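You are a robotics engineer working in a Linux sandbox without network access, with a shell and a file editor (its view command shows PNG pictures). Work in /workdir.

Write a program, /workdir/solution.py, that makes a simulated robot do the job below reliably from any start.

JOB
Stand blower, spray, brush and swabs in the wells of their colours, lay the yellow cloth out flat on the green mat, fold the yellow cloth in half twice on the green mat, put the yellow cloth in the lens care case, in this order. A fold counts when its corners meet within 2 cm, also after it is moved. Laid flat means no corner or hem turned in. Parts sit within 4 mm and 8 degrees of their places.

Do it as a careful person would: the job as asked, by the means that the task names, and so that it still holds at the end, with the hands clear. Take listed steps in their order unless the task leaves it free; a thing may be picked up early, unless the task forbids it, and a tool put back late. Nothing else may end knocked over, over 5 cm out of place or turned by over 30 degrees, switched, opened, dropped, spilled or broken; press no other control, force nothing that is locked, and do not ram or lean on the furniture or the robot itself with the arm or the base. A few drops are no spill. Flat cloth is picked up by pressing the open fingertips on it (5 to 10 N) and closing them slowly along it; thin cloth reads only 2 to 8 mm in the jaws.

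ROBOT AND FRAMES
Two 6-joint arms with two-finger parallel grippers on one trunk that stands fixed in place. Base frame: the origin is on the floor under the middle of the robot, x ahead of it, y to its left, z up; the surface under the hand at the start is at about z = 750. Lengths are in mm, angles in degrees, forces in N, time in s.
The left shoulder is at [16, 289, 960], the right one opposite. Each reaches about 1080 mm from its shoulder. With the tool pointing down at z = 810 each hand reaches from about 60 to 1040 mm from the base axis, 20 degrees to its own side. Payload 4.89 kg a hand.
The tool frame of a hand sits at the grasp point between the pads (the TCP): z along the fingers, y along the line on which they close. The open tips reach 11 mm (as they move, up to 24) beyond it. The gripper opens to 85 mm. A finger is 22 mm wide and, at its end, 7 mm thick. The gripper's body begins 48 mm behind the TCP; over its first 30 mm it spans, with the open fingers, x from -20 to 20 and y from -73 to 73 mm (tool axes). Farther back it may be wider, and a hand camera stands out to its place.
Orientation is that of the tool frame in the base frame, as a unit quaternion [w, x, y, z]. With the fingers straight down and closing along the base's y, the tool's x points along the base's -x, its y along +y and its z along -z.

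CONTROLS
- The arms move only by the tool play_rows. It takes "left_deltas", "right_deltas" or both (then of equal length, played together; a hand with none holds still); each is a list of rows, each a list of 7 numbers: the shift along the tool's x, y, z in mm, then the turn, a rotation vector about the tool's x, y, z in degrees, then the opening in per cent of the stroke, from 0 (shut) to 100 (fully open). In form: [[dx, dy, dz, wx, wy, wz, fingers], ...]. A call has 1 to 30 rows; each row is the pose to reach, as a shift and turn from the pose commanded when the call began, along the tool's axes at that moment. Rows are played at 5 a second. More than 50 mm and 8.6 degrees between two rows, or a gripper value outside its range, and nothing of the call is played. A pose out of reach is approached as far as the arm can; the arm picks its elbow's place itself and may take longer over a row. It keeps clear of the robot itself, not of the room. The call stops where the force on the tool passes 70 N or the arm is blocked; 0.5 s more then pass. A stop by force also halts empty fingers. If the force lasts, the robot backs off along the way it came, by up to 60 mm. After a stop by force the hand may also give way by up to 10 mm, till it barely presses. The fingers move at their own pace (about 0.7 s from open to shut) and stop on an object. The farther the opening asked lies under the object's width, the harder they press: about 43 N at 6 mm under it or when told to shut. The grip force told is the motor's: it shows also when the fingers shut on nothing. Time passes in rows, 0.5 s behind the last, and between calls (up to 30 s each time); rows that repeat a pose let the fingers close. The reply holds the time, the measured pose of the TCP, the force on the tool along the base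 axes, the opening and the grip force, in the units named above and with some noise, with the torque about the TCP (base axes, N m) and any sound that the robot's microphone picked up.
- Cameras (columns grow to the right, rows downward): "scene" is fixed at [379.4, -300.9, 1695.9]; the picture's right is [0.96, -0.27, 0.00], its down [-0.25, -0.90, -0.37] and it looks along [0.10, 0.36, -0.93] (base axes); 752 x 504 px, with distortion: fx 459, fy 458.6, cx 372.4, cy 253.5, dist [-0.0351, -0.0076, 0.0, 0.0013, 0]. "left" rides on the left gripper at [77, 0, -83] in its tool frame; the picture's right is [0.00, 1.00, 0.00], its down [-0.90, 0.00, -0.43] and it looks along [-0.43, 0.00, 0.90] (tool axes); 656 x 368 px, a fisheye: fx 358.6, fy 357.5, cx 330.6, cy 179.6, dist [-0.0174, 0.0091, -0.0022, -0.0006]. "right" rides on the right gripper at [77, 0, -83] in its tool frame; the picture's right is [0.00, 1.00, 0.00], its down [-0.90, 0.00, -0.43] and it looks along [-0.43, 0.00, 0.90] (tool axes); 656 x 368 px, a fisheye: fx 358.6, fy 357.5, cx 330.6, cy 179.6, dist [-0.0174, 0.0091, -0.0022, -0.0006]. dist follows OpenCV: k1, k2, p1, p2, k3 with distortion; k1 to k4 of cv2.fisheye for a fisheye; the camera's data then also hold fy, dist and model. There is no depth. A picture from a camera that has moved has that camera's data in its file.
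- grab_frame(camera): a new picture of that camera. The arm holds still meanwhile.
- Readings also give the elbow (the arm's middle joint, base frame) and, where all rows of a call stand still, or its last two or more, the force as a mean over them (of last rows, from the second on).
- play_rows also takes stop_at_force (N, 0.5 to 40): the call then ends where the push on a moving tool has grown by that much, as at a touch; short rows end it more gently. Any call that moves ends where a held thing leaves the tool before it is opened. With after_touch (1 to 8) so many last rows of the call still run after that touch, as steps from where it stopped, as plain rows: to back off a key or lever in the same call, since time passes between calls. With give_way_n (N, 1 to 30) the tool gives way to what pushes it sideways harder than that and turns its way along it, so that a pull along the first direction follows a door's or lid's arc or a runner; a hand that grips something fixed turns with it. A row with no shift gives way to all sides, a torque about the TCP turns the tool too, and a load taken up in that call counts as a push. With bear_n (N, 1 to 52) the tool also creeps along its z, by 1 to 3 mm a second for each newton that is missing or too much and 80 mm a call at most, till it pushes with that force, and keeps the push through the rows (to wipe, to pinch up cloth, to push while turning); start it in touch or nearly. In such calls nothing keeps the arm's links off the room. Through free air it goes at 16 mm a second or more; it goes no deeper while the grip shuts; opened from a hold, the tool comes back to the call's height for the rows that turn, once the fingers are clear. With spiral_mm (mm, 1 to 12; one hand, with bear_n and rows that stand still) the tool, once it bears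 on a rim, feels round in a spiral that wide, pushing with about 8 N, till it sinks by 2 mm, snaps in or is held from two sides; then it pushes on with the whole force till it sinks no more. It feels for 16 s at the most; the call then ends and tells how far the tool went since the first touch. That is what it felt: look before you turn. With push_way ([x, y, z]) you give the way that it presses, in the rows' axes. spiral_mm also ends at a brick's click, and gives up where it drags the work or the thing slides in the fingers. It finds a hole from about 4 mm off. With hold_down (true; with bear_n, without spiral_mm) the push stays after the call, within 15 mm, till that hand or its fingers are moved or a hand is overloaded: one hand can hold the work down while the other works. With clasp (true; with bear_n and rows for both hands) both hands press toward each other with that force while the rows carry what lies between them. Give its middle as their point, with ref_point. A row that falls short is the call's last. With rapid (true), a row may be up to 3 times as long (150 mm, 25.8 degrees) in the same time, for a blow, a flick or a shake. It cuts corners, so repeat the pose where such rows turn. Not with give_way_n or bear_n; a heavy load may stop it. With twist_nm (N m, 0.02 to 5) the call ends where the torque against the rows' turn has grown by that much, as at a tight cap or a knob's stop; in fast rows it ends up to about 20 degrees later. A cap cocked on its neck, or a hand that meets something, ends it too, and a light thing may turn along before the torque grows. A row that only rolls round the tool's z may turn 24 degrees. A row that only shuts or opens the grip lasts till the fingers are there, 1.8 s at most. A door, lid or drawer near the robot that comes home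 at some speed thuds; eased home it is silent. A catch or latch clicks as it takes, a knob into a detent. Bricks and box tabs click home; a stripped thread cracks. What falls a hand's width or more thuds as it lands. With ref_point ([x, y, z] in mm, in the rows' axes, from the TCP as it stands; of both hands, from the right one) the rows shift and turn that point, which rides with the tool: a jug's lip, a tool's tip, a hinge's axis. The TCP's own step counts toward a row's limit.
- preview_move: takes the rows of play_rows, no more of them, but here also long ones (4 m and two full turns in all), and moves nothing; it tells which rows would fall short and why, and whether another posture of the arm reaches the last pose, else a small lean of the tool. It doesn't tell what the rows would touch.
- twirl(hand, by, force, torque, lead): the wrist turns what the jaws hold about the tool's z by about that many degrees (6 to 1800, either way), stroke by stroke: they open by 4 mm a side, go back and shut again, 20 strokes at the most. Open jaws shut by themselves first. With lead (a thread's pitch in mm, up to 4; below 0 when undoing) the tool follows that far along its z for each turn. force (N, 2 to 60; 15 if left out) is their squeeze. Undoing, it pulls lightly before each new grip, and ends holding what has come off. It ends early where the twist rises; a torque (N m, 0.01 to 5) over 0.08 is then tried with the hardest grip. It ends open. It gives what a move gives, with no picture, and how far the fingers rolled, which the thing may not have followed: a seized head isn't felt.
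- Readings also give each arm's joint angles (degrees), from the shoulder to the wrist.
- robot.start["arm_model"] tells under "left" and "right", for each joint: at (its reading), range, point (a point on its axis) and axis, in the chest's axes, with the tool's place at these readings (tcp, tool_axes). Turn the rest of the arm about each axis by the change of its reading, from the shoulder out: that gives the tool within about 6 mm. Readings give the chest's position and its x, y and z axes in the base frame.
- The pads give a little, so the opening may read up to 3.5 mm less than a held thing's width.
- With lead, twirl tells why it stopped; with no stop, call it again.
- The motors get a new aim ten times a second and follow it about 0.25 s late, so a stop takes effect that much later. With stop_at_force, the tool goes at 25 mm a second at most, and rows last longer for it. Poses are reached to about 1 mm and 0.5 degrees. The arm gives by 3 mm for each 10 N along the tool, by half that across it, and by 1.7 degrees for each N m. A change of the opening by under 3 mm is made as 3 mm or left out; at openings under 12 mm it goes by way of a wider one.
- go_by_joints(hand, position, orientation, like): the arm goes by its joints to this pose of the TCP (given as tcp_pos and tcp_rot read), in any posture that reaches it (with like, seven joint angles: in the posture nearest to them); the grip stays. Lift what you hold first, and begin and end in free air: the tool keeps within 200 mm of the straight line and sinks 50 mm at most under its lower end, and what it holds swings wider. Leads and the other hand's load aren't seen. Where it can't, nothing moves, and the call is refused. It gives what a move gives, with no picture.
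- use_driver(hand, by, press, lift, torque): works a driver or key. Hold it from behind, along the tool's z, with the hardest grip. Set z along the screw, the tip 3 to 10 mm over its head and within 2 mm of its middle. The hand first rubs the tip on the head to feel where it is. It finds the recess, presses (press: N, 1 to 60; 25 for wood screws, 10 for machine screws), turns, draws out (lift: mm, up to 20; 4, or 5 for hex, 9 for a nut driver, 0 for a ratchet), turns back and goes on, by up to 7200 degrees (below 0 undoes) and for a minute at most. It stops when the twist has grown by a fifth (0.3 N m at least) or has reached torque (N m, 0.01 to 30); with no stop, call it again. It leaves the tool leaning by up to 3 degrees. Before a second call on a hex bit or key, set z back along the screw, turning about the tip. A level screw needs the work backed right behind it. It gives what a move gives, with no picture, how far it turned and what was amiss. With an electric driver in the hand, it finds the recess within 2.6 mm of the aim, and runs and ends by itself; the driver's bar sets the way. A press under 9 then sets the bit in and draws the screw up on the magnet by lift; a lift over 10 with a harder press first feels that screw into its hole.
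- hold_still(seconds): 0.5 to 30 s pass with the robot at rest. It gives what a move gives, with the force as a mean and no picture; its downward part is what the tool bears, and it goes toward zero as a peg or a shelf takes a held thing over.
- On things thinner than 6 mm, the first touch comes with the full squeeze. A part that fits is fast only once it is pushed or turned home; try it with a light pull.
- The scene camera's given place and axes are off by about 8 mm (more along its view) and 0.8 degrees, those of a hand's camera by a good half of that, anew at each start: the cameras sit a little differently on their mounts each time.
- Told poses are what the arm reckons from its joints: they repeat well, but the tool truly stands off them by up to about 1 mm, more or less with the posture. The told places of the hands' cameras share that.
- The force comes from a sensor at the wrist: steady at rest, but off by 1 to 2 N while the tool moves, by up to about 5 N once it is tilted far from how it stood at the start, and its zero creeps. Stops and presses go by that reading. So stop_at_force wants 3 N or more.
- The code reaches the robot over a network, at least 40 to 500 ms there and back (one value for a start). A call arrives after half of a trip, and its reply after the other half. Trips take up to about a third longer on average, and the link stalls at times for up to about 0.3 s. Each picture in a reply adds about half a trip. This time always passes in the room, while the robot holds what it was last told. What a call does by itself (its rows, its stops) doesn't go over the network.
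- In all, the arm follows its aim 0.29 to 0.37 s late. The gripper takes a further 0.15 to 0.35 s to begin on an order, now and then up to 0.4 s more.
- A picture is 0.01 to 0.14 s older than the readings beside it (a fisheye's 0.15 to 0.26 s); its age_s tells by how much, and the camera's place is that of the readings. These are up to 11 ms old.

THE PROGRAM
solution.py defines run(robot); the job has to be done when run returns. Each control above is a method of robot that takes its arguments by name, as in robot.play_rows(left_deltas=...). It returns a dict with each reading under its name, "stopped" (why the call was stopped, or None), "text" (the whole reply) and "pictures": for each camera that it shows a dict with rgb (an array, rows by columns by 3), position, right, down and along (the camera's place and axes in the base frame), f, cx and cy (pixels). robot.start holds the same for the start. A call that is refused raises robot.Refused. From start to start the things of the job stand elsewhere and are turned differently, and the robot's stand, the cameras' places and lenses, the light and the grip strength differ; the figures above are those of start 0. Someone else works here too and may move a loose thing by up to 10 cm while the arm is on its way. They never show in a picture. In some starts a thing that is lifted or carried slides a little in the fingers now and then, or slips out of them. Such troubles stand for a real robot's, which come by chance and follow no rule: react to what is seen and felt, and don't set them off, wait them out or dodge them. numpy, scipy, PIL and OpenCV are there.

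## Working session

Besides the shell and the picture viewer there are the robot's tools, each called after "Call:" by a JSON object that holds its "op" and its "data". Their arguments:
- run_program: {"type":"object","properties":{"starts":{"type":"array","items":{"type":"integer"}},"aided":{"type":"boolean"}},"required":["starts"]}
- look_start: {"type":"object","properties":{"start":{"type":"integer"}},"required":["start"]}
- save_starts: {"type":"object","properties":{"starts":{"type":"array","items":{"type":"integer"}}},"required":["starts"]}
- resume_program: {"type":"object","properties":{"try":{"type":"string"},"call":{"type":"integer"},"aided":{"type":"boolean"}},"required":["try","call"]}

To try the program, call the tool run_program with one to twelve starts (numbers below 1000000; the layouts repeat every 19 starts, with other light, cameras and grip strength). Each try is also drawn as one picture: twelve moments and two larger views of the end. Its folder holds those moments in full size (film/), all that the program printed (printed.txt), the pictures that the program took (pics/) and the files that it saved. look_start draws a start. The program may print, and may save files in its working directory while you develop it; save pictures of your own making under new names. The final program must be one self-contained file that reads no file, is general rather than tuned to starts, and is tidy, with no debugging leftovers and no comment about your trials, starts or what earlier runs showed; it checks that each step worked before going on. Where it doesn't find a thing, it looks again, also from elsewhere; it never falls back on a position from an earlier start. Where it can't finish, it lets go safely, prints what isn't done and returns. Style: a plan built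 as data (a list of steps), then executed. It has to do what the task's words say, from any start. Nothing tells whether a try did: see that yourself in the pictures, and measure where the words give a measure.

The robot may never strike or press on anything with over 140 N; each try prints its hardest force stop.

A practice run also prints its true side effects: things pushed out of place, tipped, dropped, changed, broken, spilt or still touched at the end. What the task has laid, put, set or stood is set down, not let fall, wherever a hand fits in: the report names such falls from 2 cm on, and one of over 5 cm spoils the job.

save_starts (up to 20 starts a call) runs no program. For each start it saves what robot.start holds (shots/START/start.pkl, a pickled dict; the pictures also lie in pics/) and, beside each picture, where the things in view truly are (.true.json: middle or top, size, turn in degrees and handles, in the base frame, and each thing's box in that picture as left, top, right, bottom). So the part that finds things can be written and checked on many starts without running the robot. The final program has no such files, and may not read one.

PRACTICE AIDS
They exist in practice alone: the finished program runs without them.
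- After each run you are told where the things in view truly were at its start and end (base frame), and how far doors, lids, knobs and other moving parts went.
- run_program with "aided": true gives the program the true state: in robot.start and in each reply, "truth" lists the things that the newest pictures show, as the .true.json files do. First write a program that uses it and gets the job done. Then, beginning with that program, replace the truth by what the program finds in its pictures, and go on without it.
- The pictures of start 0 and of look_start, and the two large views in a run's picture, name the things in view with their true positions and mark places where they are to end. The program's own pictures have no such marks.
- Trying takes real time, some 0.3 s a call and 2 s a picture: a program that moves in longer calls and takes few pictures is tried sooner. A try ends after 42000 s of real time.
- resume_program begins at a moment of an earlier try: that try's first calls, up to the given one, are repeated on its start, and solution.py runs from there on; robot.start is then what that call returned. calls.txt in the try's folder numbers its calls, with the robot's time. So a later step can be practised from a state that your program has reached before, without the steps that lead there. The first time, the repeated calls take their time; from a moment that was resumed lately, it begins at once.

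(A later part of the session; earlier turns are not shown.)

```bash
cd /workdir/dev/src; cat 50_cloth.py
```

```text
# ---------------------------------------------------------------- handling cloth

TABLE_EDGE = MAT_SIZE[0] / 2 + 6     # from the middle of the mat
HOME_Y = -14.0
FLAT_ROUNDS = 16
TWO_LAYERS = 3.0     # what the jaws read at least when they pinch two layers
# The way of the fingertips, ahead and up in shares of the hanging length, on which cloth lies down without a kink.
TRAIL = np.array([(0, 1), (0.3, 0.87), (0.5, 0.74), (0.77, 0.5), (0.95, 0.26), (1.03, 0.1)])


class Spoiled(Exception):
    """The cloth is out of shape and has to be laid out anew."""


def cloth_home(bench):
    return bench.on_mat(0, HOME_Y)


def search_cloth(bench):
    """Roughly where the cloth is, from views of the whole work place."""
    plans = [Plan(view, bench.mat.middle, 650, TABLE_Z + 10, 5.0) for view in bench.overview()]
    patch = largest_patch(np.any([is_colour(p.rgb, 'yellow') & p.seen for p in plans], axis=0))
    if patch.sum() < 120:
        raise Trouble('the yellow cloth is not in sight')
    return plans[0].xy[patch].mean(axis=0)


def see_cloth(bench, near):
    """The cloth from above: with both hands' cameras where both arms reach, else with the nearer one."""
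    rig = bench.rig
    for attempt, height in enumerate((1200, 1320, 1250, 1350)):
        near = search_cloth(bench) if attempt == 2 else near
        poses = {hand: camera_over(near + [0, OUTWARD[hand] * 130], height, 0.0, 0.3 * (height - TABLE_Z)) for hand in HANDS}
        if all(rig.reaches(hand, pose) for hand, pose in poses.items()) and norm(near - bench.mat.middle) < 170:
            rig.move({hand: rig.over(hand, pose, CLEAR_Z) for hand, pose in poses.items()}, hold=2)
            views = [rig.view(hand) for hand in HANDS]
        else:
            hand = HANDS[int(near[1] < 0)]
            bench.park(other(hand))
            views = [bench.look_at(hand, near, height)]
        level = CASE_FLOOR_Z if in_case(bench, near) else MAT_Z
        cloth = find_cloth(views, near, level)
        if cloth:
            bench.cloth = cloth
            note_cloth(cloth)
            return cloth
        part = find_cloth(views[:1], near, level, whole=False)
        near = part.middle if part else near
    raise Trouble('the yellow cloth cannot be seen as a whole')


def tip_of(pose):
    return pose.pos + tip_reach(pose.gap) * rotation(pose).apply([0, 0, 1])


def with_tips_at(pose, place):
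    return pose._replace(pos=pose.pos + place - tip_of(pose))


def standing(pose, xy, level):
    """A pose shifted so that its fingertips are over a place, with their lowest corner at a level."""
    axes = rotation(pose).as_matrix()
    middle = level + np.abs(axes[2, :2]) @ [11, pose.gap / 2 + 7]
    return pose._replace(pos=at(xy, middle) - tip_reach(pose.gap) * axes[:, 2])


def touch_down(rig, grips, force, level=MAT_Z):
    """Presses open fingertips on the cloth, at the grips' places."""
    touches = {hand: standing(grip, grip.pos, level) for hand, grip in grips.items()}
    height = min(CLEAR_Z, *(rig.aim[hand].pos[2] for hand in grips))
    rig.move({hand: [*rig.over(hand, backed(pose, 45), height), backed(pose, 25), backed(pose, 7)]
              for hand, pose in touches.items()}, hold=1)
    rig.move({hand: [rig.aim[hand]] for hand in grips}, hold=5, bear_n=force)


def shut_on_cloth(rig, hands, force):
    """Shuts the pressing fingers slowly and lifts them a little; True if each hand has cloth."""
    try:
        rig.move({hand: [rig.changed(hand, 0.02 * share, gap=rig.aim[hand].gap * (1 - share)) for share in (0.25, 0.5, 0.75, 1)]
                  for hand in hands}, hold=1, bear_n=force)
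        pressed = [rig.width(hand) for hand in hands]
        rig.move({hand: [rig.changed(hand, 14)] for hand in hands}, hold=2)
    except Slipped:
        return False
    note('PINCH', pressed, [rig.width(hand) for hand in hands])
    return all(rig.pinches(hand) for hand in hands)


def pinch(rig, grips, level=MAT_Z):
    touch_down(rig, grips, 7, level)
    if shut_on_cloth(rig, grips, 7):
        return True
    release(rig, grips, 40, level)
    return False


def release(rig, hands, gap, level=MAT_Z, height=3):
    """Lets cloth go with the fingertips at a small height over it, and draws back."""
    rig.move({hand: [standing(rig.aim[hand], tip_of(rig.aim[hand]), level + height)] for hand in hands}, step=15)
    rig.move({hand: [rig.changed(hand, gap=gap)] for hand in hands}, hold=2)
    rig.move({hand: [backed(rig.aim[hand], 25), backed(rig.aim[hand], 70)] for hand in hands}, step=25)


def give_up_hold(bench):
    """After a slip or a stop: lays on the mat what a hand still holds, and clears the hands."""
    rig = bench.rig
    for hand in HANDS:
        rig.sync(hand)
    holders = [hand for hand in HANDS if rig.pinches(hand)][:1]
    with contextlib.suppress(Slipped, Blocked):
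        for hand in holders:
            free = other(hand)
            rig.go(free, rig.changed(free, gap=30.0), hold=2)
            rig.go(free, rig.changed(free, pos=rig.aim[free].pos + [0, OUTWARD[free] * 60, 30]), step=20)
            bench.park(free)
            over_mat = rig.changed(hand, pos=at(bench.on_mat(-60, 0), 1030), lean=(0.0, 0.0))
            rig.go(hand, *rig.over(hand, over_mat, 1030), over_mat._replace(pos=at(bench.on_mat(70, 0), 800)), step=30)
            release(rig, [hand], 40)
            return
    clear_hands(bench)


def together(*stations):
    """Paths for each hand from a row of poses for all of them."""
    return {hand: [station[hand] for station in stations] for hand in stations[0]}


# ---------------------------------------------------------------- laying the cloth flat

def free_grip(bench, xy, gap, *later):
    """A hand and a pose to pinch at a place, from which it also reaches some later places."""
    rig = bench.rig
    options = [(hand, Pose(at(xy, CLEAR_Z), yaw, gap)) for hand in HANDS for yaw in (0.0, 45.0, -45.0, 90.0, -90.0)]
    options = [(hand, pose) for hand, pose in options
               if all(rig.reaches(hand, pose._replace(pos=at(p, CLEAR_Z))) for p in (xy, *later))]
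    if not options:
        raise Trouble('the yellow cloth is out of reach')
    return max(options, key=lambda o: min(hand_clearance(bench, xy, o[1].yaw), 30) - 0.01 * abs(o[1].yaw)
               + 0.001 * OUTWARD[o[0]] * xy[1])


def inside_point(cloth, way, depth=22):
    """The place well inside the outline that lies farthest along a direction."""
    contour = cloth.outline.astype(np.float32)
    places = cloth.middle + grid((180, 4), (180, 4))
    depths = np.array([cv2.pointPolygonTest(contour, place, True) for place in places.tolist()])
    places = places[depths >= min(depth, depths.max())]
    return places[(places @ way).argmax()]


def tow(bench, cloth):
    """Draws the cloth by its leading end on to the middle of the mat."""
    rig = bench.rig
    shift = cloth_home(bench) - cloth.outline.mean(axis=0)
    xy = inside_point(cloth, shift)
    hand, grip = free_grip(bench, xy, 44.0, xy + shift)
    bench.park(other(hand))
    if not pinch(rig, {hand: grip}):
        return cloth.middle
    rig.go(hand, rig.changed(hand, pos=at(xy + shift * 0.1, 800)), rig.changed(hand, pos=at(xy + shift, 795)), step=20)
    release(rig, [hand], 50)
    return cloth_home(bench)


def hang_out(bench, cloth, choice):
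    """Lifts the cloth by one place so that it falls open, and trails it on to the mat."""
    rig = bench.rig
    tray = on_case(bench.case, TRAY_MIDDLE)
    places = [corner.tip + unit(corner.inward) * 22 for corner in sorted(cloth.corners, key=trueness, reverse=True)]
    places = [xy for xy in places if abs(box_distance(xy, tray, TRAY_SIZE, bench.case.angle)) > 28]
    xy = places[choice % len(places)] if places else inside_point(cloth, tray - cloth.middle, 45)
    start, end = bench.on_mat(-20, -170), bench.on_mat(-20, 110)
    hand, grip = free_grip(bench, xy, 36.0, start, end)
    bench.park(other(hand))
    if not pinch(rig, {hand: grip}, CASE_FLOOR_Z if in_case(bench, xy) else MAT_Z):
        return cloth.middle
    bench.own_corners = []
    stations = [(xy, 1130), (start, 1130), (start, 1080), (end, 800)]
    rig.go(hand, *[rig.changed(hand, pos=at(*station)) for station in stations], step=25)
    release(rig, [hand], 42)
    return cloth_home(bench)


def trueness(corner):
    """How likely a pointed place is one of the cloth's own corners, not the end of a fold."""
    return np.exp(-((corner.angle - 85) / 45) ** 2) / (1 + max(corner.rise - 0.5, 0) / 3)


def hem_grips(bench, first, second, lay):
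    """Grips on the two ends of a hem that will lead along the heading `lay`, and the turn that this takes."""
    outward = heading(second.tip - first.tip) - 90
    turn = wrap(lay - outward)
    ends = dict(zip(HANDS, (second, first) if unit(lay)[0] > 0 else (first, second)))
    grips = {}
    for hand, corner in ends.items():
        square = outward + (135 if corner is first else -135)
        skew = np.clip(wrap(corner.inward - square), -22, 22)
        depth = 21 if corner.angle > 65 else 30
        grips[hand] = Pose(at(corner.tip + unit(corner.inward) * depth, CLEAR_Z),
                           bench.mat.angle - 90 * OUTWARD[hand] - turn + skew, 34.0)
    apart = norm(grips['left'].pos - grips['right'].pos)
    fits = abs(turn) < 115 and apart > 115 and all(bench.rig.reaches(hand, grip) for hand, grip in grips.items())
    return (grips, turn) if fits else None


def waviness(line):
    """How much a line turns in all, either way."""
    steps = np.diff(line[5:-5:6], axis=0)
    return np.abs(wrap(np.diff([heading(step) for step in steps]))).sum()


def best_hem(bench, cloth, tried):
    """The grips, turn and laying direction for the two corners that most likely end one hem."""
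    options = []
    for first, second in itertools.permutations(cloth.corners, 2):
        chord = second.tip - first.tip
        if norm(chord) > CLOTH_SIDE + 14:
            continue
        edge = cloth.outline.take(first.index + np.arange((second.index - first.index) % len(cloth.outline)), axis=0, mode='wrap')
        skews = [wrap(first.inward - heading(chord) - 45), wrap(second.inward - heading(chord) - 135)]
        merit = (trueness(first) + trueness(second) + 0.25 * ramp(norm(chord), 150, 240) + 0.15 * ramp(norm(chord), 228, 240)
                 - np.abs(skews).sum() / 340 - min(waviness(edge), 400) / 300
                 - sum(norm(first.tip - a) + norm(second.tip - b) < 70 for a, b in tried))
        for way, cost in ((0, 0.0), (180, 0.1)):
            lay = bench.mat.angle + way
            if found := hem_grips(bench, first, second, lay):
                options.append((merit - cost - abs(found[1]) / 1500, *found, lay, (first.tip, second.tip)))
    note('hems', [(round(float(o[0]), 2), int(o[2]), int(o[3]), np.int32(o[4]).tolist()) for o in sorted(options, key=lambda o: -o[0])[:4]])
    return max(options, key=lambda option: option[0], default=None)


def spread(bench, grips, turn, lay):
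    """Lifts the pinched hem, draws it taut and trails the cloth out over the mat, a little too far."""
    rig = bench.rig
    home, way, bench.own_corners = cloth_home(bench), unit(lay), []
    begin = {hand: rig.aim[hand] for hand in HANDS}
    middle, span = (begin['left'].pos + begin['right'].pos)[:2] / 2, norm(begin['left'].pos - begin['right'].pos)
    across = bench.mat.angle + 90

    def holding(xy, z, apart, share=1.0):
        side = unit(across - turn * (1 - share)) * apart / 2
        return {hand: Pose(at(xy + OUTWARD[hand] * side, z),
                           share * (across - 90 - 90 * OUTWARD[hand]) + (1 - share) * begin[hand].yaw, 0.0) for hand in HANDS}

    hanging, slack = home - way * 60, np.clip(span - 8, 150, 195)
    rig.move(together(*[holding(middle + (hanging - middle) * k, 830 + 240 * k, span + (slack - span) * k, k)
                        for k in np.linspace(0, 1, 7)]), step=35, hold=1)
    rig.move(together(holding(hanging, 1070, 330)), step=4, stop_at_force=3)
    span = norm(rig.pos('left') - rig.pos('right')) - 3
    note('TAUT', span, rig.width('left'), rig.width('right'), 'lay', lay)
    if not all(rig.pinches(hand) for hand in HANDS):
        raise Slipped('the yellow cloth')
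    end = home + way * 118
    if way[0] > 0:
        back = home - way * (TABLE_EDGE + 19)
        stations = [(hanging, 1070), (back, 1060), (back, 830), (back + way * 40, 800), (end - way * 30, 797)]
    else:
        back = home - way * 125
        while not all(rig.reaches(hand, pose) for hand, pose in holding(back, 1030, span).items()):
            back = back + way * 10
        stations = [(back, 1030), *[(back + way * ahead, MAT_Z + 24 + rise) for ahead, rise in TRAIL[:-1] * 212]]
    rig.move(together(*[holding(xy, z, span) for xy, z in stations], holding(end, 788, span)), step=25)
    release(rig, HANDS, 44, height=10)
    bench.ridge = int(np.sign(way[0]))


def smooth(bench, cloth):
    """Draws the cloth to the middle of the mat, away from the hem that was held, so that the ridge there is pulled flat."""
    rig, lead = bench.rig, -bench.ridge
    grips, ends = {}, {}
    for hand in HANDS:
        corner = corner_of(cloth, lead, OUTWARD[hand])
        shift = bench.on_mat(lead * 132, OUTWARD[hand] * CLOTH_SIDE / 2 + HOME_Y) - corner
        shift[0] = lead * np.clip(lead * shift[0], 14, 28)
        shift[1] = np.clip(shift[1], -abs(shift[0]) / 2, abs(shift[0]) / 2)
        place = corner - turned([lead * 14, OUTWARD[hand] * 32], cloth.angle)
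        grips[hand], ends[hand] = Pose(at(place, CLEAR_Z), cloth.angle, 36.0), place + shift
        note('DRAW', hand, corner, shift)
    touch_down(rig, grips, 7)
    rig.move({hand: [rig.changed(hand, pos=at(ends[hand], rig.aim[hand].pos[2]))] for hand in HANDS}, step=2.5, hold=1, bear_n=7)
    rig.move({hand: [rig.changed(hand, 45)] for hand in HANDS}, step=20)


def curled_corners(cloth):
    """The corners of an open cloth's rectangle that its outline falls short of."""
    tips = [box_corner(cloth, x, y) for x in (-1, 1) for y in (-1, 1)]
    return [tip for tip in tips if is_open(cloth) and not is_square(cloth, tip) and norm(cloth.outline - tip).min() < 26]


def dab(bench, cloth, tip):
    """Strokes a corner that stands up outward and presses it down."""
    rig, inward = bench.rig, heading(cloth.middle - tip)
    hand = HANDS[int(tip[1] < cloth.middle[1])]
    bench.park(other(hand))
    yaw = max(rig.yaws(hand, tip, inward + 90), key=lambda yaw: min(hand_clearance(bench, tip, yaw), 30))
    start, end = (standing(Pose(None, yaw, 0.0), tip + unit(inward) * depth, MAT_Z + rise) for depth, rise in ((44, 8), (11, 5)))
    rig.go(hand, *rig.over(hand, backed(start, 30), CLEAR_Z))
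    rig.go(hand, start, end, step=10, hold=1)
    rig.go(hand, end, hold=4, bear_n=4)
    note('DAB', rig.pos(hand), rig.force(hand))
    rig.go(hand, rig.changed(hand, 45), step=20)


def is_spread(cloth):
    tips = np.array([c.tip for c in cloth.corners if abs(c.angle - 90) < 28]).reshape(-1, 2)
    return len(tips) >= 3 and cloth.size.min() > 205 and cloth.size.max() < 270 and cloth.area > 0.8 * CLOTH_SIDE ** 2
< truncated lines 309-399 >
... / 2) < V['tol2']).all() and cloth.area > 0.85 * cloth.size.prod()


def still_there(bench, grips):
    """Goes over some grips and looks whether the cloth's outline is where it was last seen; gives the last view if so."""
    rig, cloth = bench.rig, bench.cloth
    rig.move({hand: rig.over(hand, backed(standing(grip, grip.pos, MAT_Z), 130), CLEAR_Z) for hand, grip in grips.items()}, hold=2)
    for hand, grip in grips.items():
        plan = Plan(rig.view(hand), grip.pos, 110, MAT_Z + 2, 2.0)
        inside = np.zeros(plan.seen.shape, np.uint8)
        cv2.fillPoly(inside, [np.int32((cloth.outline - plan.origin)[:, ::-1] / plan.step)], 1)
        differs = np.where(inside, is_colour(plan.rgb, 'green'), is_colour(plan.rgb, 'yellow')) & plan.seen
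        differs = ndimage.binary_opening(differs, np.ones((7, 7)))
        note('differs', differs.sum() * 4)
        if differs.sum() * plan.step ** 2 > 600:
            return None
    return plan.view


def facing(left, right, gap, lean):
    """Grips on the two ends of a line, closing across it, with the cameras outward and the fingers leaning inward."""
    side = heading(left - right)
    return {hand: Pose(at(xy, CLEAR_Z), side - 90 - 90 * OUTWARD[hand], gap, -OUTWARD[hand] * unit(side) * lean)
            for hand, xy in zip(HANDS, (left, right))}


def drape(bench, slant, middle, low, roll):
    """Lifts what both hands pinch till it hangs in half, lowers it past the table's edge and draws it on to the mat."""
    rig = bench.rig
    begin = {hand: rig.aim[hand] for hand in HANDS}
    left, right = (tip_of(begin[hand])[:2] for hand in HANDS)
    turn, square = heading(left - right) - 90, bench.mat.angle

    def holding(xy, rise, angle, roll=0.0):
        swing = Rot.from_rotvec(at(unit(angle + 90), 0) * roll, degrees=True) * Rot.from_euler('z', angle - turn, degrees=True)
        half = unit(angle + 90) * norm(left - right) / 2
        return {hand: with_tips_at(pose_at(pose.pos, swing * rotation(pose), pose), at(xy + OUTWARD[hand] * half, MAT_Z + rise))
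                for hand, pose in begin.items()}

    end = middle + unit(square + slant) * 44
    run = (end - bench.on_mat(25 - TABLE_EDGE, 0)) @ unit(square) / unit(slant / 2)[0]
    bend = end - unit(square + slant / 2) * run
    out = bend - unit(square) * 65
    rig.move(together(holding((left + right) / 2, 135, turn), holding(out, 135, square)), step=22, hold=2)
    note('GAPS hanging', gaps(ct('hanging')), [rig.width(h) for h in HANDS])
    if not all(rig.pinches(hand) for hand in HANDS):
        raise Slipped('the yellow cloth')
    arc = [holding(bend + unit(square + slant * share / 2) * run * share, low, square + slant * share, roll * share)
           for share in np.linspace(0, 1, 5)]
    rig.move(together(holding(out, low, square), *arc), step=13, hold=1)
    spy(rig, 'right'); note('GAPS held', gaps(ct('held')), [rig.width(h) for h in HANDS])
    release(rig, HANDS, 16, height=low * 0.65)
    return see_cloth(bench, middle)


def fold_once(bench):
    """Drapes the cloth from the middles of its side hems and lays it slanted, so that both arms reach across it."""
    for gap in (40.0, 46.0, 52.0, 42.0):
        cloth = bench.cloth
        if not is_flat(cloth, 14):
            raise Spoiled
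        middles = []
        for hand in HANDS:
            near, far = (corner_of(cloth, x, OUTWARD[hand]) for x in (-1, 1))
            ahead = bench.ridge * (CLOTH_SIDE - norm(far - near)) / 2
            middles.append((near + far) / 2 + turned([ahead, -OUTWARD[hand] * 16], cloth.angle))
        grips = facing(*middles, gap, 0)
        note('MIDDLES', middles)
        if still_there(bench, grips) and pinch(bench.rig, grips):
            break
        see_cloth(bench, cloth.middle)
    else:
        raise Spoiled
    middle, slant = bench.on_mat(0, -4), 35
    strip = drape(bench, slant, middle, 10, 0)
    bench.own_corners = [middle + turned([-CLOTH_SIDE / 4, y * CLOTH_SIDE / 2], bench.mat.angle + slant) for y in (-1, 1)]
    note('GAPS fold1', gaps(ct('fold1')), strip.size, strip.angle, strip.area / strip.size.prod())
    if not is_strip(strip):
        raise Spoiled


def crease_ends(strip):
    """The places on the strip's fold and on its hem between which it is folded again."""
    left, right = corner_of(strip, -1, 1), corner_of(strip, -1, -1)
    angle = heading(left - right) - 90
    middle = (left + right) / 2 + unit(angle) * 60
    return edge_along(strip, middle, unit(angle)), edge_along(strip, middle, -unit(angle))


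def hem_seen(view, near, across):
    """Where the strip's hem lies, on both sides of the ridge that ends there."""
    plan = Plan(view, near, 50, MAT_Z + 1.5, 0.5)
    offsets = plan.xy[yellow_patch(plan)] - near
    aside = cross(across, offsets)
    depths = [(offsets[np.abs(aside - t) < 1] @ across).min(initial=25) for t in (-26, -23, -20, 20, 23, 26)]
    note('HEM', np.array(depths))
    return near + across * (np.median(depths[:3]) + np.median(depths[3:])) / 2


def take_hems(rig, grip, hem, across, outside):
    """Lifts the pinched fold into a tent and takes both hems by its ridge, with the fingers on the mat just outside them."""
    low = rig.aim['left']
    rig.move({'left': [standing(low, tip_of(low)[:2] - across * 17, MAT_Z + 60)],
              'right': [backed(standing(grip, grip.pos, MAT_Z), 55)]}, step=10, hold=2)
    place = hem_seen(rig.view('right'), hem, across) + across * (10 - outside); ct('tent')
    taken = pinch(rig, {'right': grip._replace(pos=at(place, CLEAR_Z))})
    spy(rig, 'right'); ct('hem pinched'); note('TAKEN', taken, outside, rig.width('right'))
    if taken and rig.width('right') > TWO_LAYERS:
        return True
    rig.go('left', low, step=10)
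    release(rig, HANDS if taken else ['left'], 40)
    return False


def stretch(rig, strip):
    """Presses on both ends of the strip and draws them apart, which takes the pleats out of it."""
    along, half = unit(strip.angle + 90), strip.size[1] / 2
    touch_down(rig, facing(strip.middle + along * (half - 33), strip.middle - along * (half - 33), 64.0, 20), 7)
    stroke = at(along * (CLOTH_SIDE / 2 - half + 10), 0)
    rig.move({hand: [rig.changed(hand, pos=rig.aim[hand].pos + OUTWARD[hand] * stroke)] for hand in HANDS}, step=3, hold=1, bear_n=7)
    rig.move({hand: [rig.changed(hand, 45)] for hand in HANDS}, step=20)


def draw_taut(rig):
    """Brings the pinched crease level and stretches it."""
    fold, hem = (tip_of(rig.aim[hand]) for hand in HANDS)
    across = unit(heading(fold - hem))

    def holding(span):
        return {hand: with_tips_at(rig.changed(hand, lean=across * lean), at(fold[:2] - across * back, MAT_Z + 70))
                for hand, lean, back in (('left', -23, 0), ('right', 2, span))}

    rig.move(together(holding(norm(fold - hem))), step=10, hold=1)
    rig.move(together(holding(norm(fold - hem) + 36)), step=2, stop_at_force=3)
    span = norm(tip_of(rig.aim['left']) - tip_of(rig.aim['right'])) - 2
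    rig.move(together(holding(span)))
    note('TAUT2', norm(fold - hem), span, [rig.width(h) for h in HANDS]); spy(rig, 'right'); ct('taut')


def fold_again(bench):
    """Drapes the strip from the middles of its fold and of its hems."""
    rig = bench.rig
    for inside, outside in V['fold2']:
        strip = bench.cloth
        if not is_strip(strip):
            raise Spoiled
        fold, hem = crease_ends(strip)
        across = unit(heading(fold - hem))
        grips = facing(fold - across * inside, hem + across * 16, 40.0, 25)
        note('ENDS', fold, hem)
        if still_there(bench, grips) and pinch(rig, {'left': grips['left']}):
            if take_hems(rig, grips['right'], hem, across, outside):
                break
            strip = see_cloth(bench, strip.middle)
            if not is_strip(strip, 45):
                raise Spoiled
            stretch(rig, strip)
        see_cloth(bench, strip.middle)
    else:
        raise Spoiled
    draw_taut(rig)
    middle = bench.on_mat(-25, HOME_Y)
    packet = drape(bench, 0, middle, 17, 25)
    bench.own_corners = [middle - turned([CLOTH_SIDE / 4] * 2, bench.mat.angle)]
    note('GAPS fold2', gaps(ct('fold2')), packet.size, packet.area / packet.size.prod()); peer(bench)
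    if not is_packet(packet):
        raise Spoiled


# ---------------------------------------------------------------- packing

# Balls round the gripper and its camera, in the tool's axes: x, y, z, radius.
HAND_BALLS = np.array([(0, 25, -10, 14), (0, -25, -10, 14), (0, 48, -58, 24), (0, -48, -58, 24),
                       (0, 0, -105, 48), (0, 0, -165, 48), (77, 0, -92, 32)], float)


def hand_room(bench, pose):
    """The room between a hand in any pose and the things that stand about."""
    balls = pose.pos + rotation(pose).apply(HAND_BALLS[:, :3])
    return min((np.min(np.hypot(np.maximum(norm(balls[:, :2] - place) - radius, 0), np.maximum(balls[:, 2] - top, 0)) - HAND_BALLS[:, 3])
                for place, radius, top in obstacles(bench)), default=100.0)


def tray_path(bench, way, roll):
    """Poses that comb the hanging packet over a wall of the tray and trail it out inside, along a heading."""
    wall = on_case(bench.case, TRAY_MIDDLE) - unit(way) * TRAY_SIZE[0] / 2
    yaw = wrap(way + roll, bench.rig.bearing('left', wall))
    return [standing(Pose(None, yaw, 0.0), wall + unit(way) * ahead, CASE_FLOOR_Z + rise)
            for ahead, rise in ((-26, 222), (-26, 104), (0, 102), (30, 96), (55, 78), (72, 55), (90, 32), (144, 14))]


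def tray_way(bench):
    """The heading and the roll of the left hand with which the packet is best laid in the tray."""
    options = []
    for way, roll in itertools.product(wrap(bench.case.angle + np.array([0, 90, 180]), 20), (-90, 90)):
        path = tray_path(bench, way, roll)
        if all(bench.rig.reaches('left', pose) for pose in path):
            room = min(hand_room(bench, pose) for pose in path)
            options.append((min(room, 20) - 0.08 * abs(way - 20) - 0.02 * abs(path[0].yaw) - V['flip'] * roll / 90, way, roll))
    note('ways', np.round(options).tolist())
    if not options:
        raise Trouble('the lens care case is out of reach')
    return max(options)[1:]


def fold_seen(view, near, outward):
    """The middle of the packet's thick fold, from a view along it."""
    plan = Plan(view, near, 50, MAT_Z + 9)
    offsets = plan.xy[yellow_patch(plan)] - near
    aside = cross(outward, offsets)
    return near + outward * np.median([(offsets[np.abs(aside - t) < 1] @ outward).max(initial=-20) for t in range(-14, 15, 4)])


def grip_deeper(rig, hand, low, outward):
    """Draws a fold that is held by its outer layer up into a ridge, and takes it again lower down."""
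    rig.go(hand, low._replace(pos=low.pos + UP * V['regrip'][0]), step=6, hold=1); spy(rig, hand)
    gap = V['regrip'][1]
    wide = low._replace(pos=low.pos + at(outward * (gap / 2 - 7), 0), gap=gap)
    rig.go(hand, wide._replace(pos=wide.pos + UP * V['regrip'][0]), hold=2)
    rig.go(hand, wide._replace(pos=wide.pos + UP * 2), step=8, hold=1); spy(rig, hand)
    rig.go(hand, low._replace(pos=low.pos - at(outward * 7, 0)), hold=1, bear_n=4)
    rig.go(hand, rig.changed(hand, 12), hold=2)
    note('REGRIP', rig.width(hand)); spy(rig, hand); ct('regripped')


def scoop(rig, hand, pin, outward):
    """Takes a fold with all its layers: one finger pins the cloth inside it, the other rolls it up and gets under it."""
    def rocked(gap, rock):
        pose = Pose(np.zeros(3), heading(outward) - 90, gap, outward * rock)
        return with_tips_at(pose, pin + at(outward * unit(rock)[0], unit(rock)[1]) * (max(gap, 3) / 2 + 7))

    first = rocked(32.0, -8)
    rig.go(hand, backed(first, 25), backed(first, 5), step=20, hold=1)
    rig.go(hand, rig.aim[hand], hold=5, bear_n=6)
    pin = pin + UP * (rig.aim[hand].pos[2] - first.pos[2])
    for stage in ([(26, -9), (20, -10), (20, -10)], [(20, 5), (17, 20), (14, 35)], [(11.9, 33), (11.9, 0)], [(0, 0)]):
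        rig.go(hand, *[rocked(*station) for station in stage], hold=1, bear_n=6)
    low = rig.aim[hand]
    with contextlib.suppress(Slipped):
        rig.go(hand, rig.changed(hand, 12, pos=low.pos - at(outward * 5, 0)), hold=2)
        note('SCOOP', rig.width(hand), pin); spy(rig, hand); ct('scooped')
        if 0.3 < rig.width(hand) <= TWO_LAYERS:
            grip_deeper(rig, hand, low._replace(pos=low.pos - at(outward * 16, 0)), outward)
    return rig.width(hand) > TWO_LAYERS and rig.pinches(hand)


def pack(bench):
    """Takes the packet by the middle of its last fold and trails it into the tray."""
    rig, hand = bench.rig, 'left'
    bench.park(other(hand))
    locate_case(bench, hand)
    tray_way(bench)
    for inside in (29, 31, 27, 33):
        packet = bench.cloth
        if not is_packet(packet):
            raise Spoiled
        bench.park(other(hand))
        outward = unit(packet.angle)
        edge = edge_along(packet, packet.middle, outward)
        if view := still_there(bench, {hand: Pose(at(edge + unit(packet.angle + 90) * 25, CLEAR_Z), packet.angle - 90, 32.0)}):
            note('CREASE', edge, fold_seen(view, edge, outward))
            if scoop(rig, hand, at(fold_seen(view, edge, outward) - outward * inside, MAT_Z + 7), outward):
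                break
            release(rig, [hand], 30, height=6)
        see_cloth(bench, packet.middle)
    else:
        raise Spoiled
    begin, bench.busy = rig.aim[hand]._replace(lean=(0.0, 0.0)), hand
    rig.go(hand, *[standing(begin, begin.pos[:2] - outward * back, MAT_Z + rise) for back, rise in ((5, 35), (30, 90), (45, 225))],
           step=20, hold=1)
    spy(rig, hand); note('GAPS hang', gaps(ct('hang')), rig.width(hand))
    for looks in (True, False):
        way, roll = tray_way(bench)
        path = tray_path(bench, way, roll)
        rig.go(hand, path[0], step=25, hold=2)
        if looks:
            bench.case = find_case([rig.view(hand), rig.view('scene')], bench.case.middle, 130) or bench.case
    rig.go(hand, path[1], step=20, hold=1)
    rig.go(hand, *path[2:], step=12, hold=1); spy(rig, hand); note('GAPS laid', gaps(ct('laid')), rig.force(hand), rig.width(hand), way, roll)
    bench.busy = None
    release(rig, [hand], 16, CASE_FLOOR_Z, 8)
    bench.own_corners = [on_case(bench.case, TRAY_MIDDLE) + turned([-CLOTH_SIDE / 4, np.sign(roll) * CLOTH_SIDE / 4], way)]
    check_packed(bench)


def check_packed(bench):
    bench.park('right')
    tray = on_case(bench.case, TRAY_MIDDLE)
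    view = bench.look_at('left', tray, 1080)
    case = locate_case(bench, 'left', view)
    bench.cloth = packet = find_cloth([view], tray, CASE_FLOOR_Z) or see_cloth(bench, tray)
    note_cloth(packet); note('GAPS tray', gaps(ct('tray')), packet.size, packet.area / packet.size.prod())
    if not is_packet(packet) or box_distance(packet.outline, on_case(case, TRAY_MIDDLE), TRAY_SIZE, case.angle).max() > 0:
        raise Spoiled
```

```bash
cd /workdir/dev/src; sed -n 305,402p 50_cloth.py; cat 90_main.py; cat ../devhooks.py
```

```text
def is_spread(cloth):
    tips = np.array([c.tip for c in cloth.corners if abs(c.angle - 90) < 28]).reshape(-1, 2)
    return len(tips) >= 3 and cloth.size.min() > 205 and cloth.size.max() < 270 and cloth.area > 0.8 * CLOTH_SIDE ** 2


def is_open(cloth):
    return is_spread(cloth) and cloth.area > 0.92 * CLOTH_SIDE ** 2


def is_square(cloth, tip, allowance=0):
    corner = corner_near(cloth, tip, 22)
    return corner is not None and abs(corner.angle - 90) < 13 + allowance


def can_smooth(bench, cloth):
    """Whether the cloth lies square and open, with a sound hem and room to draw it on the side away from its ridge."""
    lead = -bench.ridge
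    return (is_open(cloth) and abs(cloth.angle - bench.mat.angle) < 25
            and all(is_square(cloth, box_corner(cloth, lead, side), 4) for side in (-1, 1))
            and norm(corner_of(cloth, lead, 1) - corner_of(cloth, lead, -1)) > CLOTH_SIDE - 12
            and (turned(cloth.outline - bench.mat.middle, -bench.mat.angle)[:, 0] * lead).max() < 131)


def is_on_mat(bench, cloth):
    return box_distance(cloth.outline, bench.mat.middle, MAT_SIZE, bench.mat.angle).max() < 2


def lay_flat(bench):
    near = bench.cloth.middle if bench.cloth else bench.heap.mean(axis=0) if len(bench.heap) else search_cloth(bench)
    tried, stale, widest, draws, dabs = [], 0, 0.0, 0, 1
    for attempt in range(FLAT_ROUNDS):
        cloth = see_cloth(bench, near)
        to_smooth = draws > 0 and can_smooth(bench, cloth)
        curled = curled_corners(cloth) if dabs else []
        if is_flat(cloth, 0 if to_smooth or curled else np.clip(1.5 * (attempt - 4), 0, 9)) and is_on_mat(bench, cloth):
            return
        stale, widest = (0, cloth.area) if cloth.area > 1.04 * widest else (stale + 1, widest)
        near = cloth_home(bench)
        own = [corner for xy in bench.own_corners if (corner := corner_near(cloth, xy, 50))]
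        cloth = cloth._replace(corners=own or cloth.corners)
        try:
            if in_case(bench, cloth.middle):
                near = hang_out(bench, cloth, attempt)
            elif norm(cloth.outline.mean(axis=0) - near) > 110:
                near = tow(bench, cloth)
            elif to_smooth and (draws > 1 or not curled):
                draws, stale = draws - 1, stale - 1
                smooth(bench, cloth)
            elif curled:
                dabs, stale = dabs - 1, stale - 1
                for tip in curled:
                    dab(bench, cloth, tip)
            elif (stale < 4 or is_spread(cloth)) and (hem := best_hem(bench, cloth, tried)):
                _, grips, turn, lay, ends = hem
                tried = tried[-1:] + [ends]
                if pinch(bench.rig, grips):
                    spread(bench, grips, turn, lay)
                    tried, draws, dabs = [], 2, 1
            else:
                near, stale, widest = hang_out(bench, cloth, attempt), 0, 0.0
        except (Slipped, Blocked) as mishap:
            note('MISHAP', mishap)
            give_up_hold(bench)
    raise Trouble('the yellow cloth does not lie flat')


# ---------------------------------------------------------------- folding

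def box_corner(cloth, x, y):
    return cloth.middle + turned(cloth.size / 2 * [x, y], cloth.angle)


def corner_of(cloth, x, y):
    """The outline's corner by a corner of its rectangle."""
    corner = corner_near(cloth, box_corner(cloth, x, y), 22)
    return corner.tip if corner else box_corner(cloth, x, y)


def edge_along(cloth, start, way):
    """Where a line from a place inside the cloth crosses its outline."""
    offsets = cloth.outline - start
    ahead = offsets[(offsets @ way > 0) & (np.abs(cross(way, offsets)) < 9)] @ way
    if not len(ahead):
        raise Spoiled
    return start + way * np.median(ahead)


def is_strip(cloth, allowance=0):
    return ((np.abs(cloth.size - [CLOTH_SIDE / 2, CLOTH_SIDE]) < 14 + allowance).all()
            and cloth.area > (0.88 - allowance / 500) * cloth.size.prod())


def is_packet(cloth):
    return (np.abs(cloth.size - CLOTH_SIDE / 2) < V['tol2']).all() and cloth.area > 0.85 * cloth.size.prod()


def still_there(bench, grips):


# ---------------------------------------------------------------- the plan

# again: the step to go back to when this one finds the cloth out of shape.
Step = namedtuple('Step', 'name action again', defaults=[None])
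MAKE_ROOM = 'make room on the mat'
PLAN = [
    Step('look over the table', survey),
    *[Step(f'stand the {item.name} in its well', functools.partial(stand_item, item=item)) for item in ITEMS],
    Step(MAKE_ROOM, make_room),
    Step('check the items before the cloth', check_items),
    Step('lay the cloth out flat', lay_flat, MAKE_ROOM),
    Step('fold the cloth in half', fold_once, MAKE_ROOM),
    Step('fold the cloth in half again', fold_again, MAKE_ROOM),
    Step('put the cloth in the case', pack, MAKE_ROOM),
    Step('put the case back in its place', case_back),
    Step('check the items', check_items),
    Step('check the cloth', check_packed, MAKE_ROOM),
]
SETBACKS = 4


def execute(bench, plan):
    """Does the steps in their order and tells the names of those that are not done."""
    names = [step.name for step in plan]
    index, setbacks = 0, 0
    while index < len(plan):
        step = plan[index]
        try:
            step.action(bench)
            note('DONE', step.name); save_state(bench, str(index))
            index += 1
        except (Spoiled, Slipped, Blocked) as mishap:
            note('SETBACK', step.name, repr(mishap), traceback.format_exc()[-400:])
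            if not isinstance(mishap, Spoiled):
                give_up_hold(bench)
            setbacks += 1
            if setbacks > SETBACKS:
                break
            index = names.index(step.again or step.name)
        except (Trouble, bench.rig.robot.Refused) as trouble:
            print(f'Cannot {step.name}: {trouble}')
            break
    return names[index:]


def run(robot):
    bench = Bench(robot)
    undone = execute(bench, PLAN)
    with contextlib.suppress(Trouble, Slipped, Blocked, robot.Refused):
        if undone:
            give_up_hold(bench)
            case_back(bench)
        bench.park(*HANDS)
    print('Not done: ' + '; '.join(undone) if undone else 'The job is done.')


# ---- dev hooks
import os, pickle, time, traceback
np.set_printoptions(precision=2, suppress=True, linewidth=250, legacy='1.25')
T0 = time.time()
DEV = {'calls': 0, 't': 0, 'log': None, 'truth': None}
def note(*a):
    if DEV['log']: print(f"[{DEV['calls']} {DEV['t']:.1f}|{time.time()-T0:.0f}]", *[round(float(x), 2) if isinstance(x, (float, np.floating)) else x for x in a], file=DEV['log'], flush=True)
class Spy:
    def __init__(s, r): s.r = r; s.start = r.start; s.Refused = r.Refused; DEV['log'] = open('log.txt', 'w'); DEV['truth'] = r.start.get('truth')
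    def __getattr__(s, n):
        def f(**k):
            rep = getattr(s.r, n)(**k); DEV['calls'] += 1; DEV['t'] = rep.get('time_s', DEV['t'])
            if 'truth' in rep: DEV['truth'] = rep['truth']
            return rep
        return f
_view = Rig.view
def _spyview(s, camera):
    v = _view(s, camera); note('view', camera)
    pickle.dump({'pic': dict(v.picture), 'mount': s.mounts.get(camera), 'gap': s.width(camera) if camera in HANDS else 85., 'aim': {h: tuple(s.aim[h]) for h in HANDS}, 'truth': DEV['truth']}, open(f"v{DEV['calls']:03d}_{camera}.pkl", 'wb'))
    return v
Rig.view = _spyview
def truth(name, top=False):
    for t in DEV['truth'] or []:
        if t['name'] == name and ('top' in t) == top: return t
def ct(tag=''):
    t = truth('yellow cloth')
    if t is None: return None
    oc = np.array(t['own_corners']); note('TRUE', tag, oc.astype(int).tolist(), 'open', t['lies_open'], 'top', t['top_z'], 'sides', norm(oc - np.roll(oc, -1, 0)).round().tolist()); return oc
def save_state(b, tag):
    d = {k: v for k, v in b.__dict__.items() if k != 'rig'}
    d = {k: (('Spot', tuple(v)) if isinstance(v, Spot) else ('Cloth', tuple(v._replace(corners=[tuple(c) for c in v.corners]))) if isinstance(v, Cloth) else [i.name for i in v] if k == 'stood' else v) for k, v in d.items()}
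    pickle.dump({'bench': d, 'mounts': b.rig.mounts, 'aim': {h: tuple(b.rig.aim[h]) for h in HANDS}, 'shoulder': b.rig.shoulder, 'readings': {k: v for k, v in b.rig.readings.items() if k != 'pictures'}}, open(f"state_{tag}.pkl", 'wb')); note('STATE', tag)
def load_state(robot, path):
    d = pickle.load(open(path, 'rb')); r = robot.start
    robot.start = {**d['readings'], **r}
    b = Bench(robot)
    for k, v in d['bench'].items():
        setattr(b, k, Spot(*v[1]) if isinstance(v, tuple) and str(v[0]) == 'Spot' else Cloth(*v[1])._replace(corners=[Corner(*c) for c in v[1][1]]) if isinstance(v, tuple) and str(v[0]) == 'Cloth' else [i for i in ITEMS if i.name in v] if k == 'stood' else v)
    b.rig.mounts = d['mounts']; b.rig.aim = {h: Pose(*d['aim'][h]) for h in HANDS}
    return b
START = int(os.getcwd().split('start')[-1].split('_')[0]) if 'start' in os.getcwd() else -1
def note_cloth(c):
    oc = ct('seen')
    note('outline', 'area', c.area / CLOTH_SIDE**2, c.middle, c.size, c.angle, [(k.tip.astype(int).tolist(), int(k.angle), round(float(k.rise), 1), -1 if oc is None else int(norm(oc[:, :2] - k.tip).min())) for k in c.corners])
def spy(rig, h):
    aim = rig.aim[h]; rig.view(h); rig.aim[h] = aim
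V = dict(tol2=22, flip=3, peer=False, fold2=((15, 5), (17, 3), (14, 7), (19, 1)), regrip=(18, 16.0))
def peek(b, tag):
    b.rig.view('scene'); return ct(tag)
def gaps(oc):
    if oc is None: return None
    return [int(round(norm(oc[i] - oc[j]))) for i, j in itertools.combinations(range(4), 2)]
def inspect(b, spots, tag, level=MAT_Z):
    """spots: hand -> (xy, yaw)"""
    rig = b.rig
    for h in HANDS:
        if h not in spots: b.park(h)
    for back, height in ((110, 150), (45, 170)):
        rig.move({h: rig.over(h, camera_over(xy, level + height, yaw, back), 850) for h, (xy, yaw) in spots.items()}, hold=2)
        for h in spots: rig.view(h); note('INSPECT', tag, h, xy_list(spots[h][0]))
def xy_list(p): return [round(float(x), 1) for x in p]

def peer(b, level=MAT_Z):
    if not V['peer']: return
    rig = b.rig; xy = b.own_corners[0]; b.park('left')
    for yaw in (0, 90):
        pose = camera_over(xy, level + 135, yaw, 125)
        if rig.reaches('right', pose): rig.go('right', *rig.over('right', pose, 830), hold=2); rig.view('right'); note('PEER', xy_list(xy), yaw)
```

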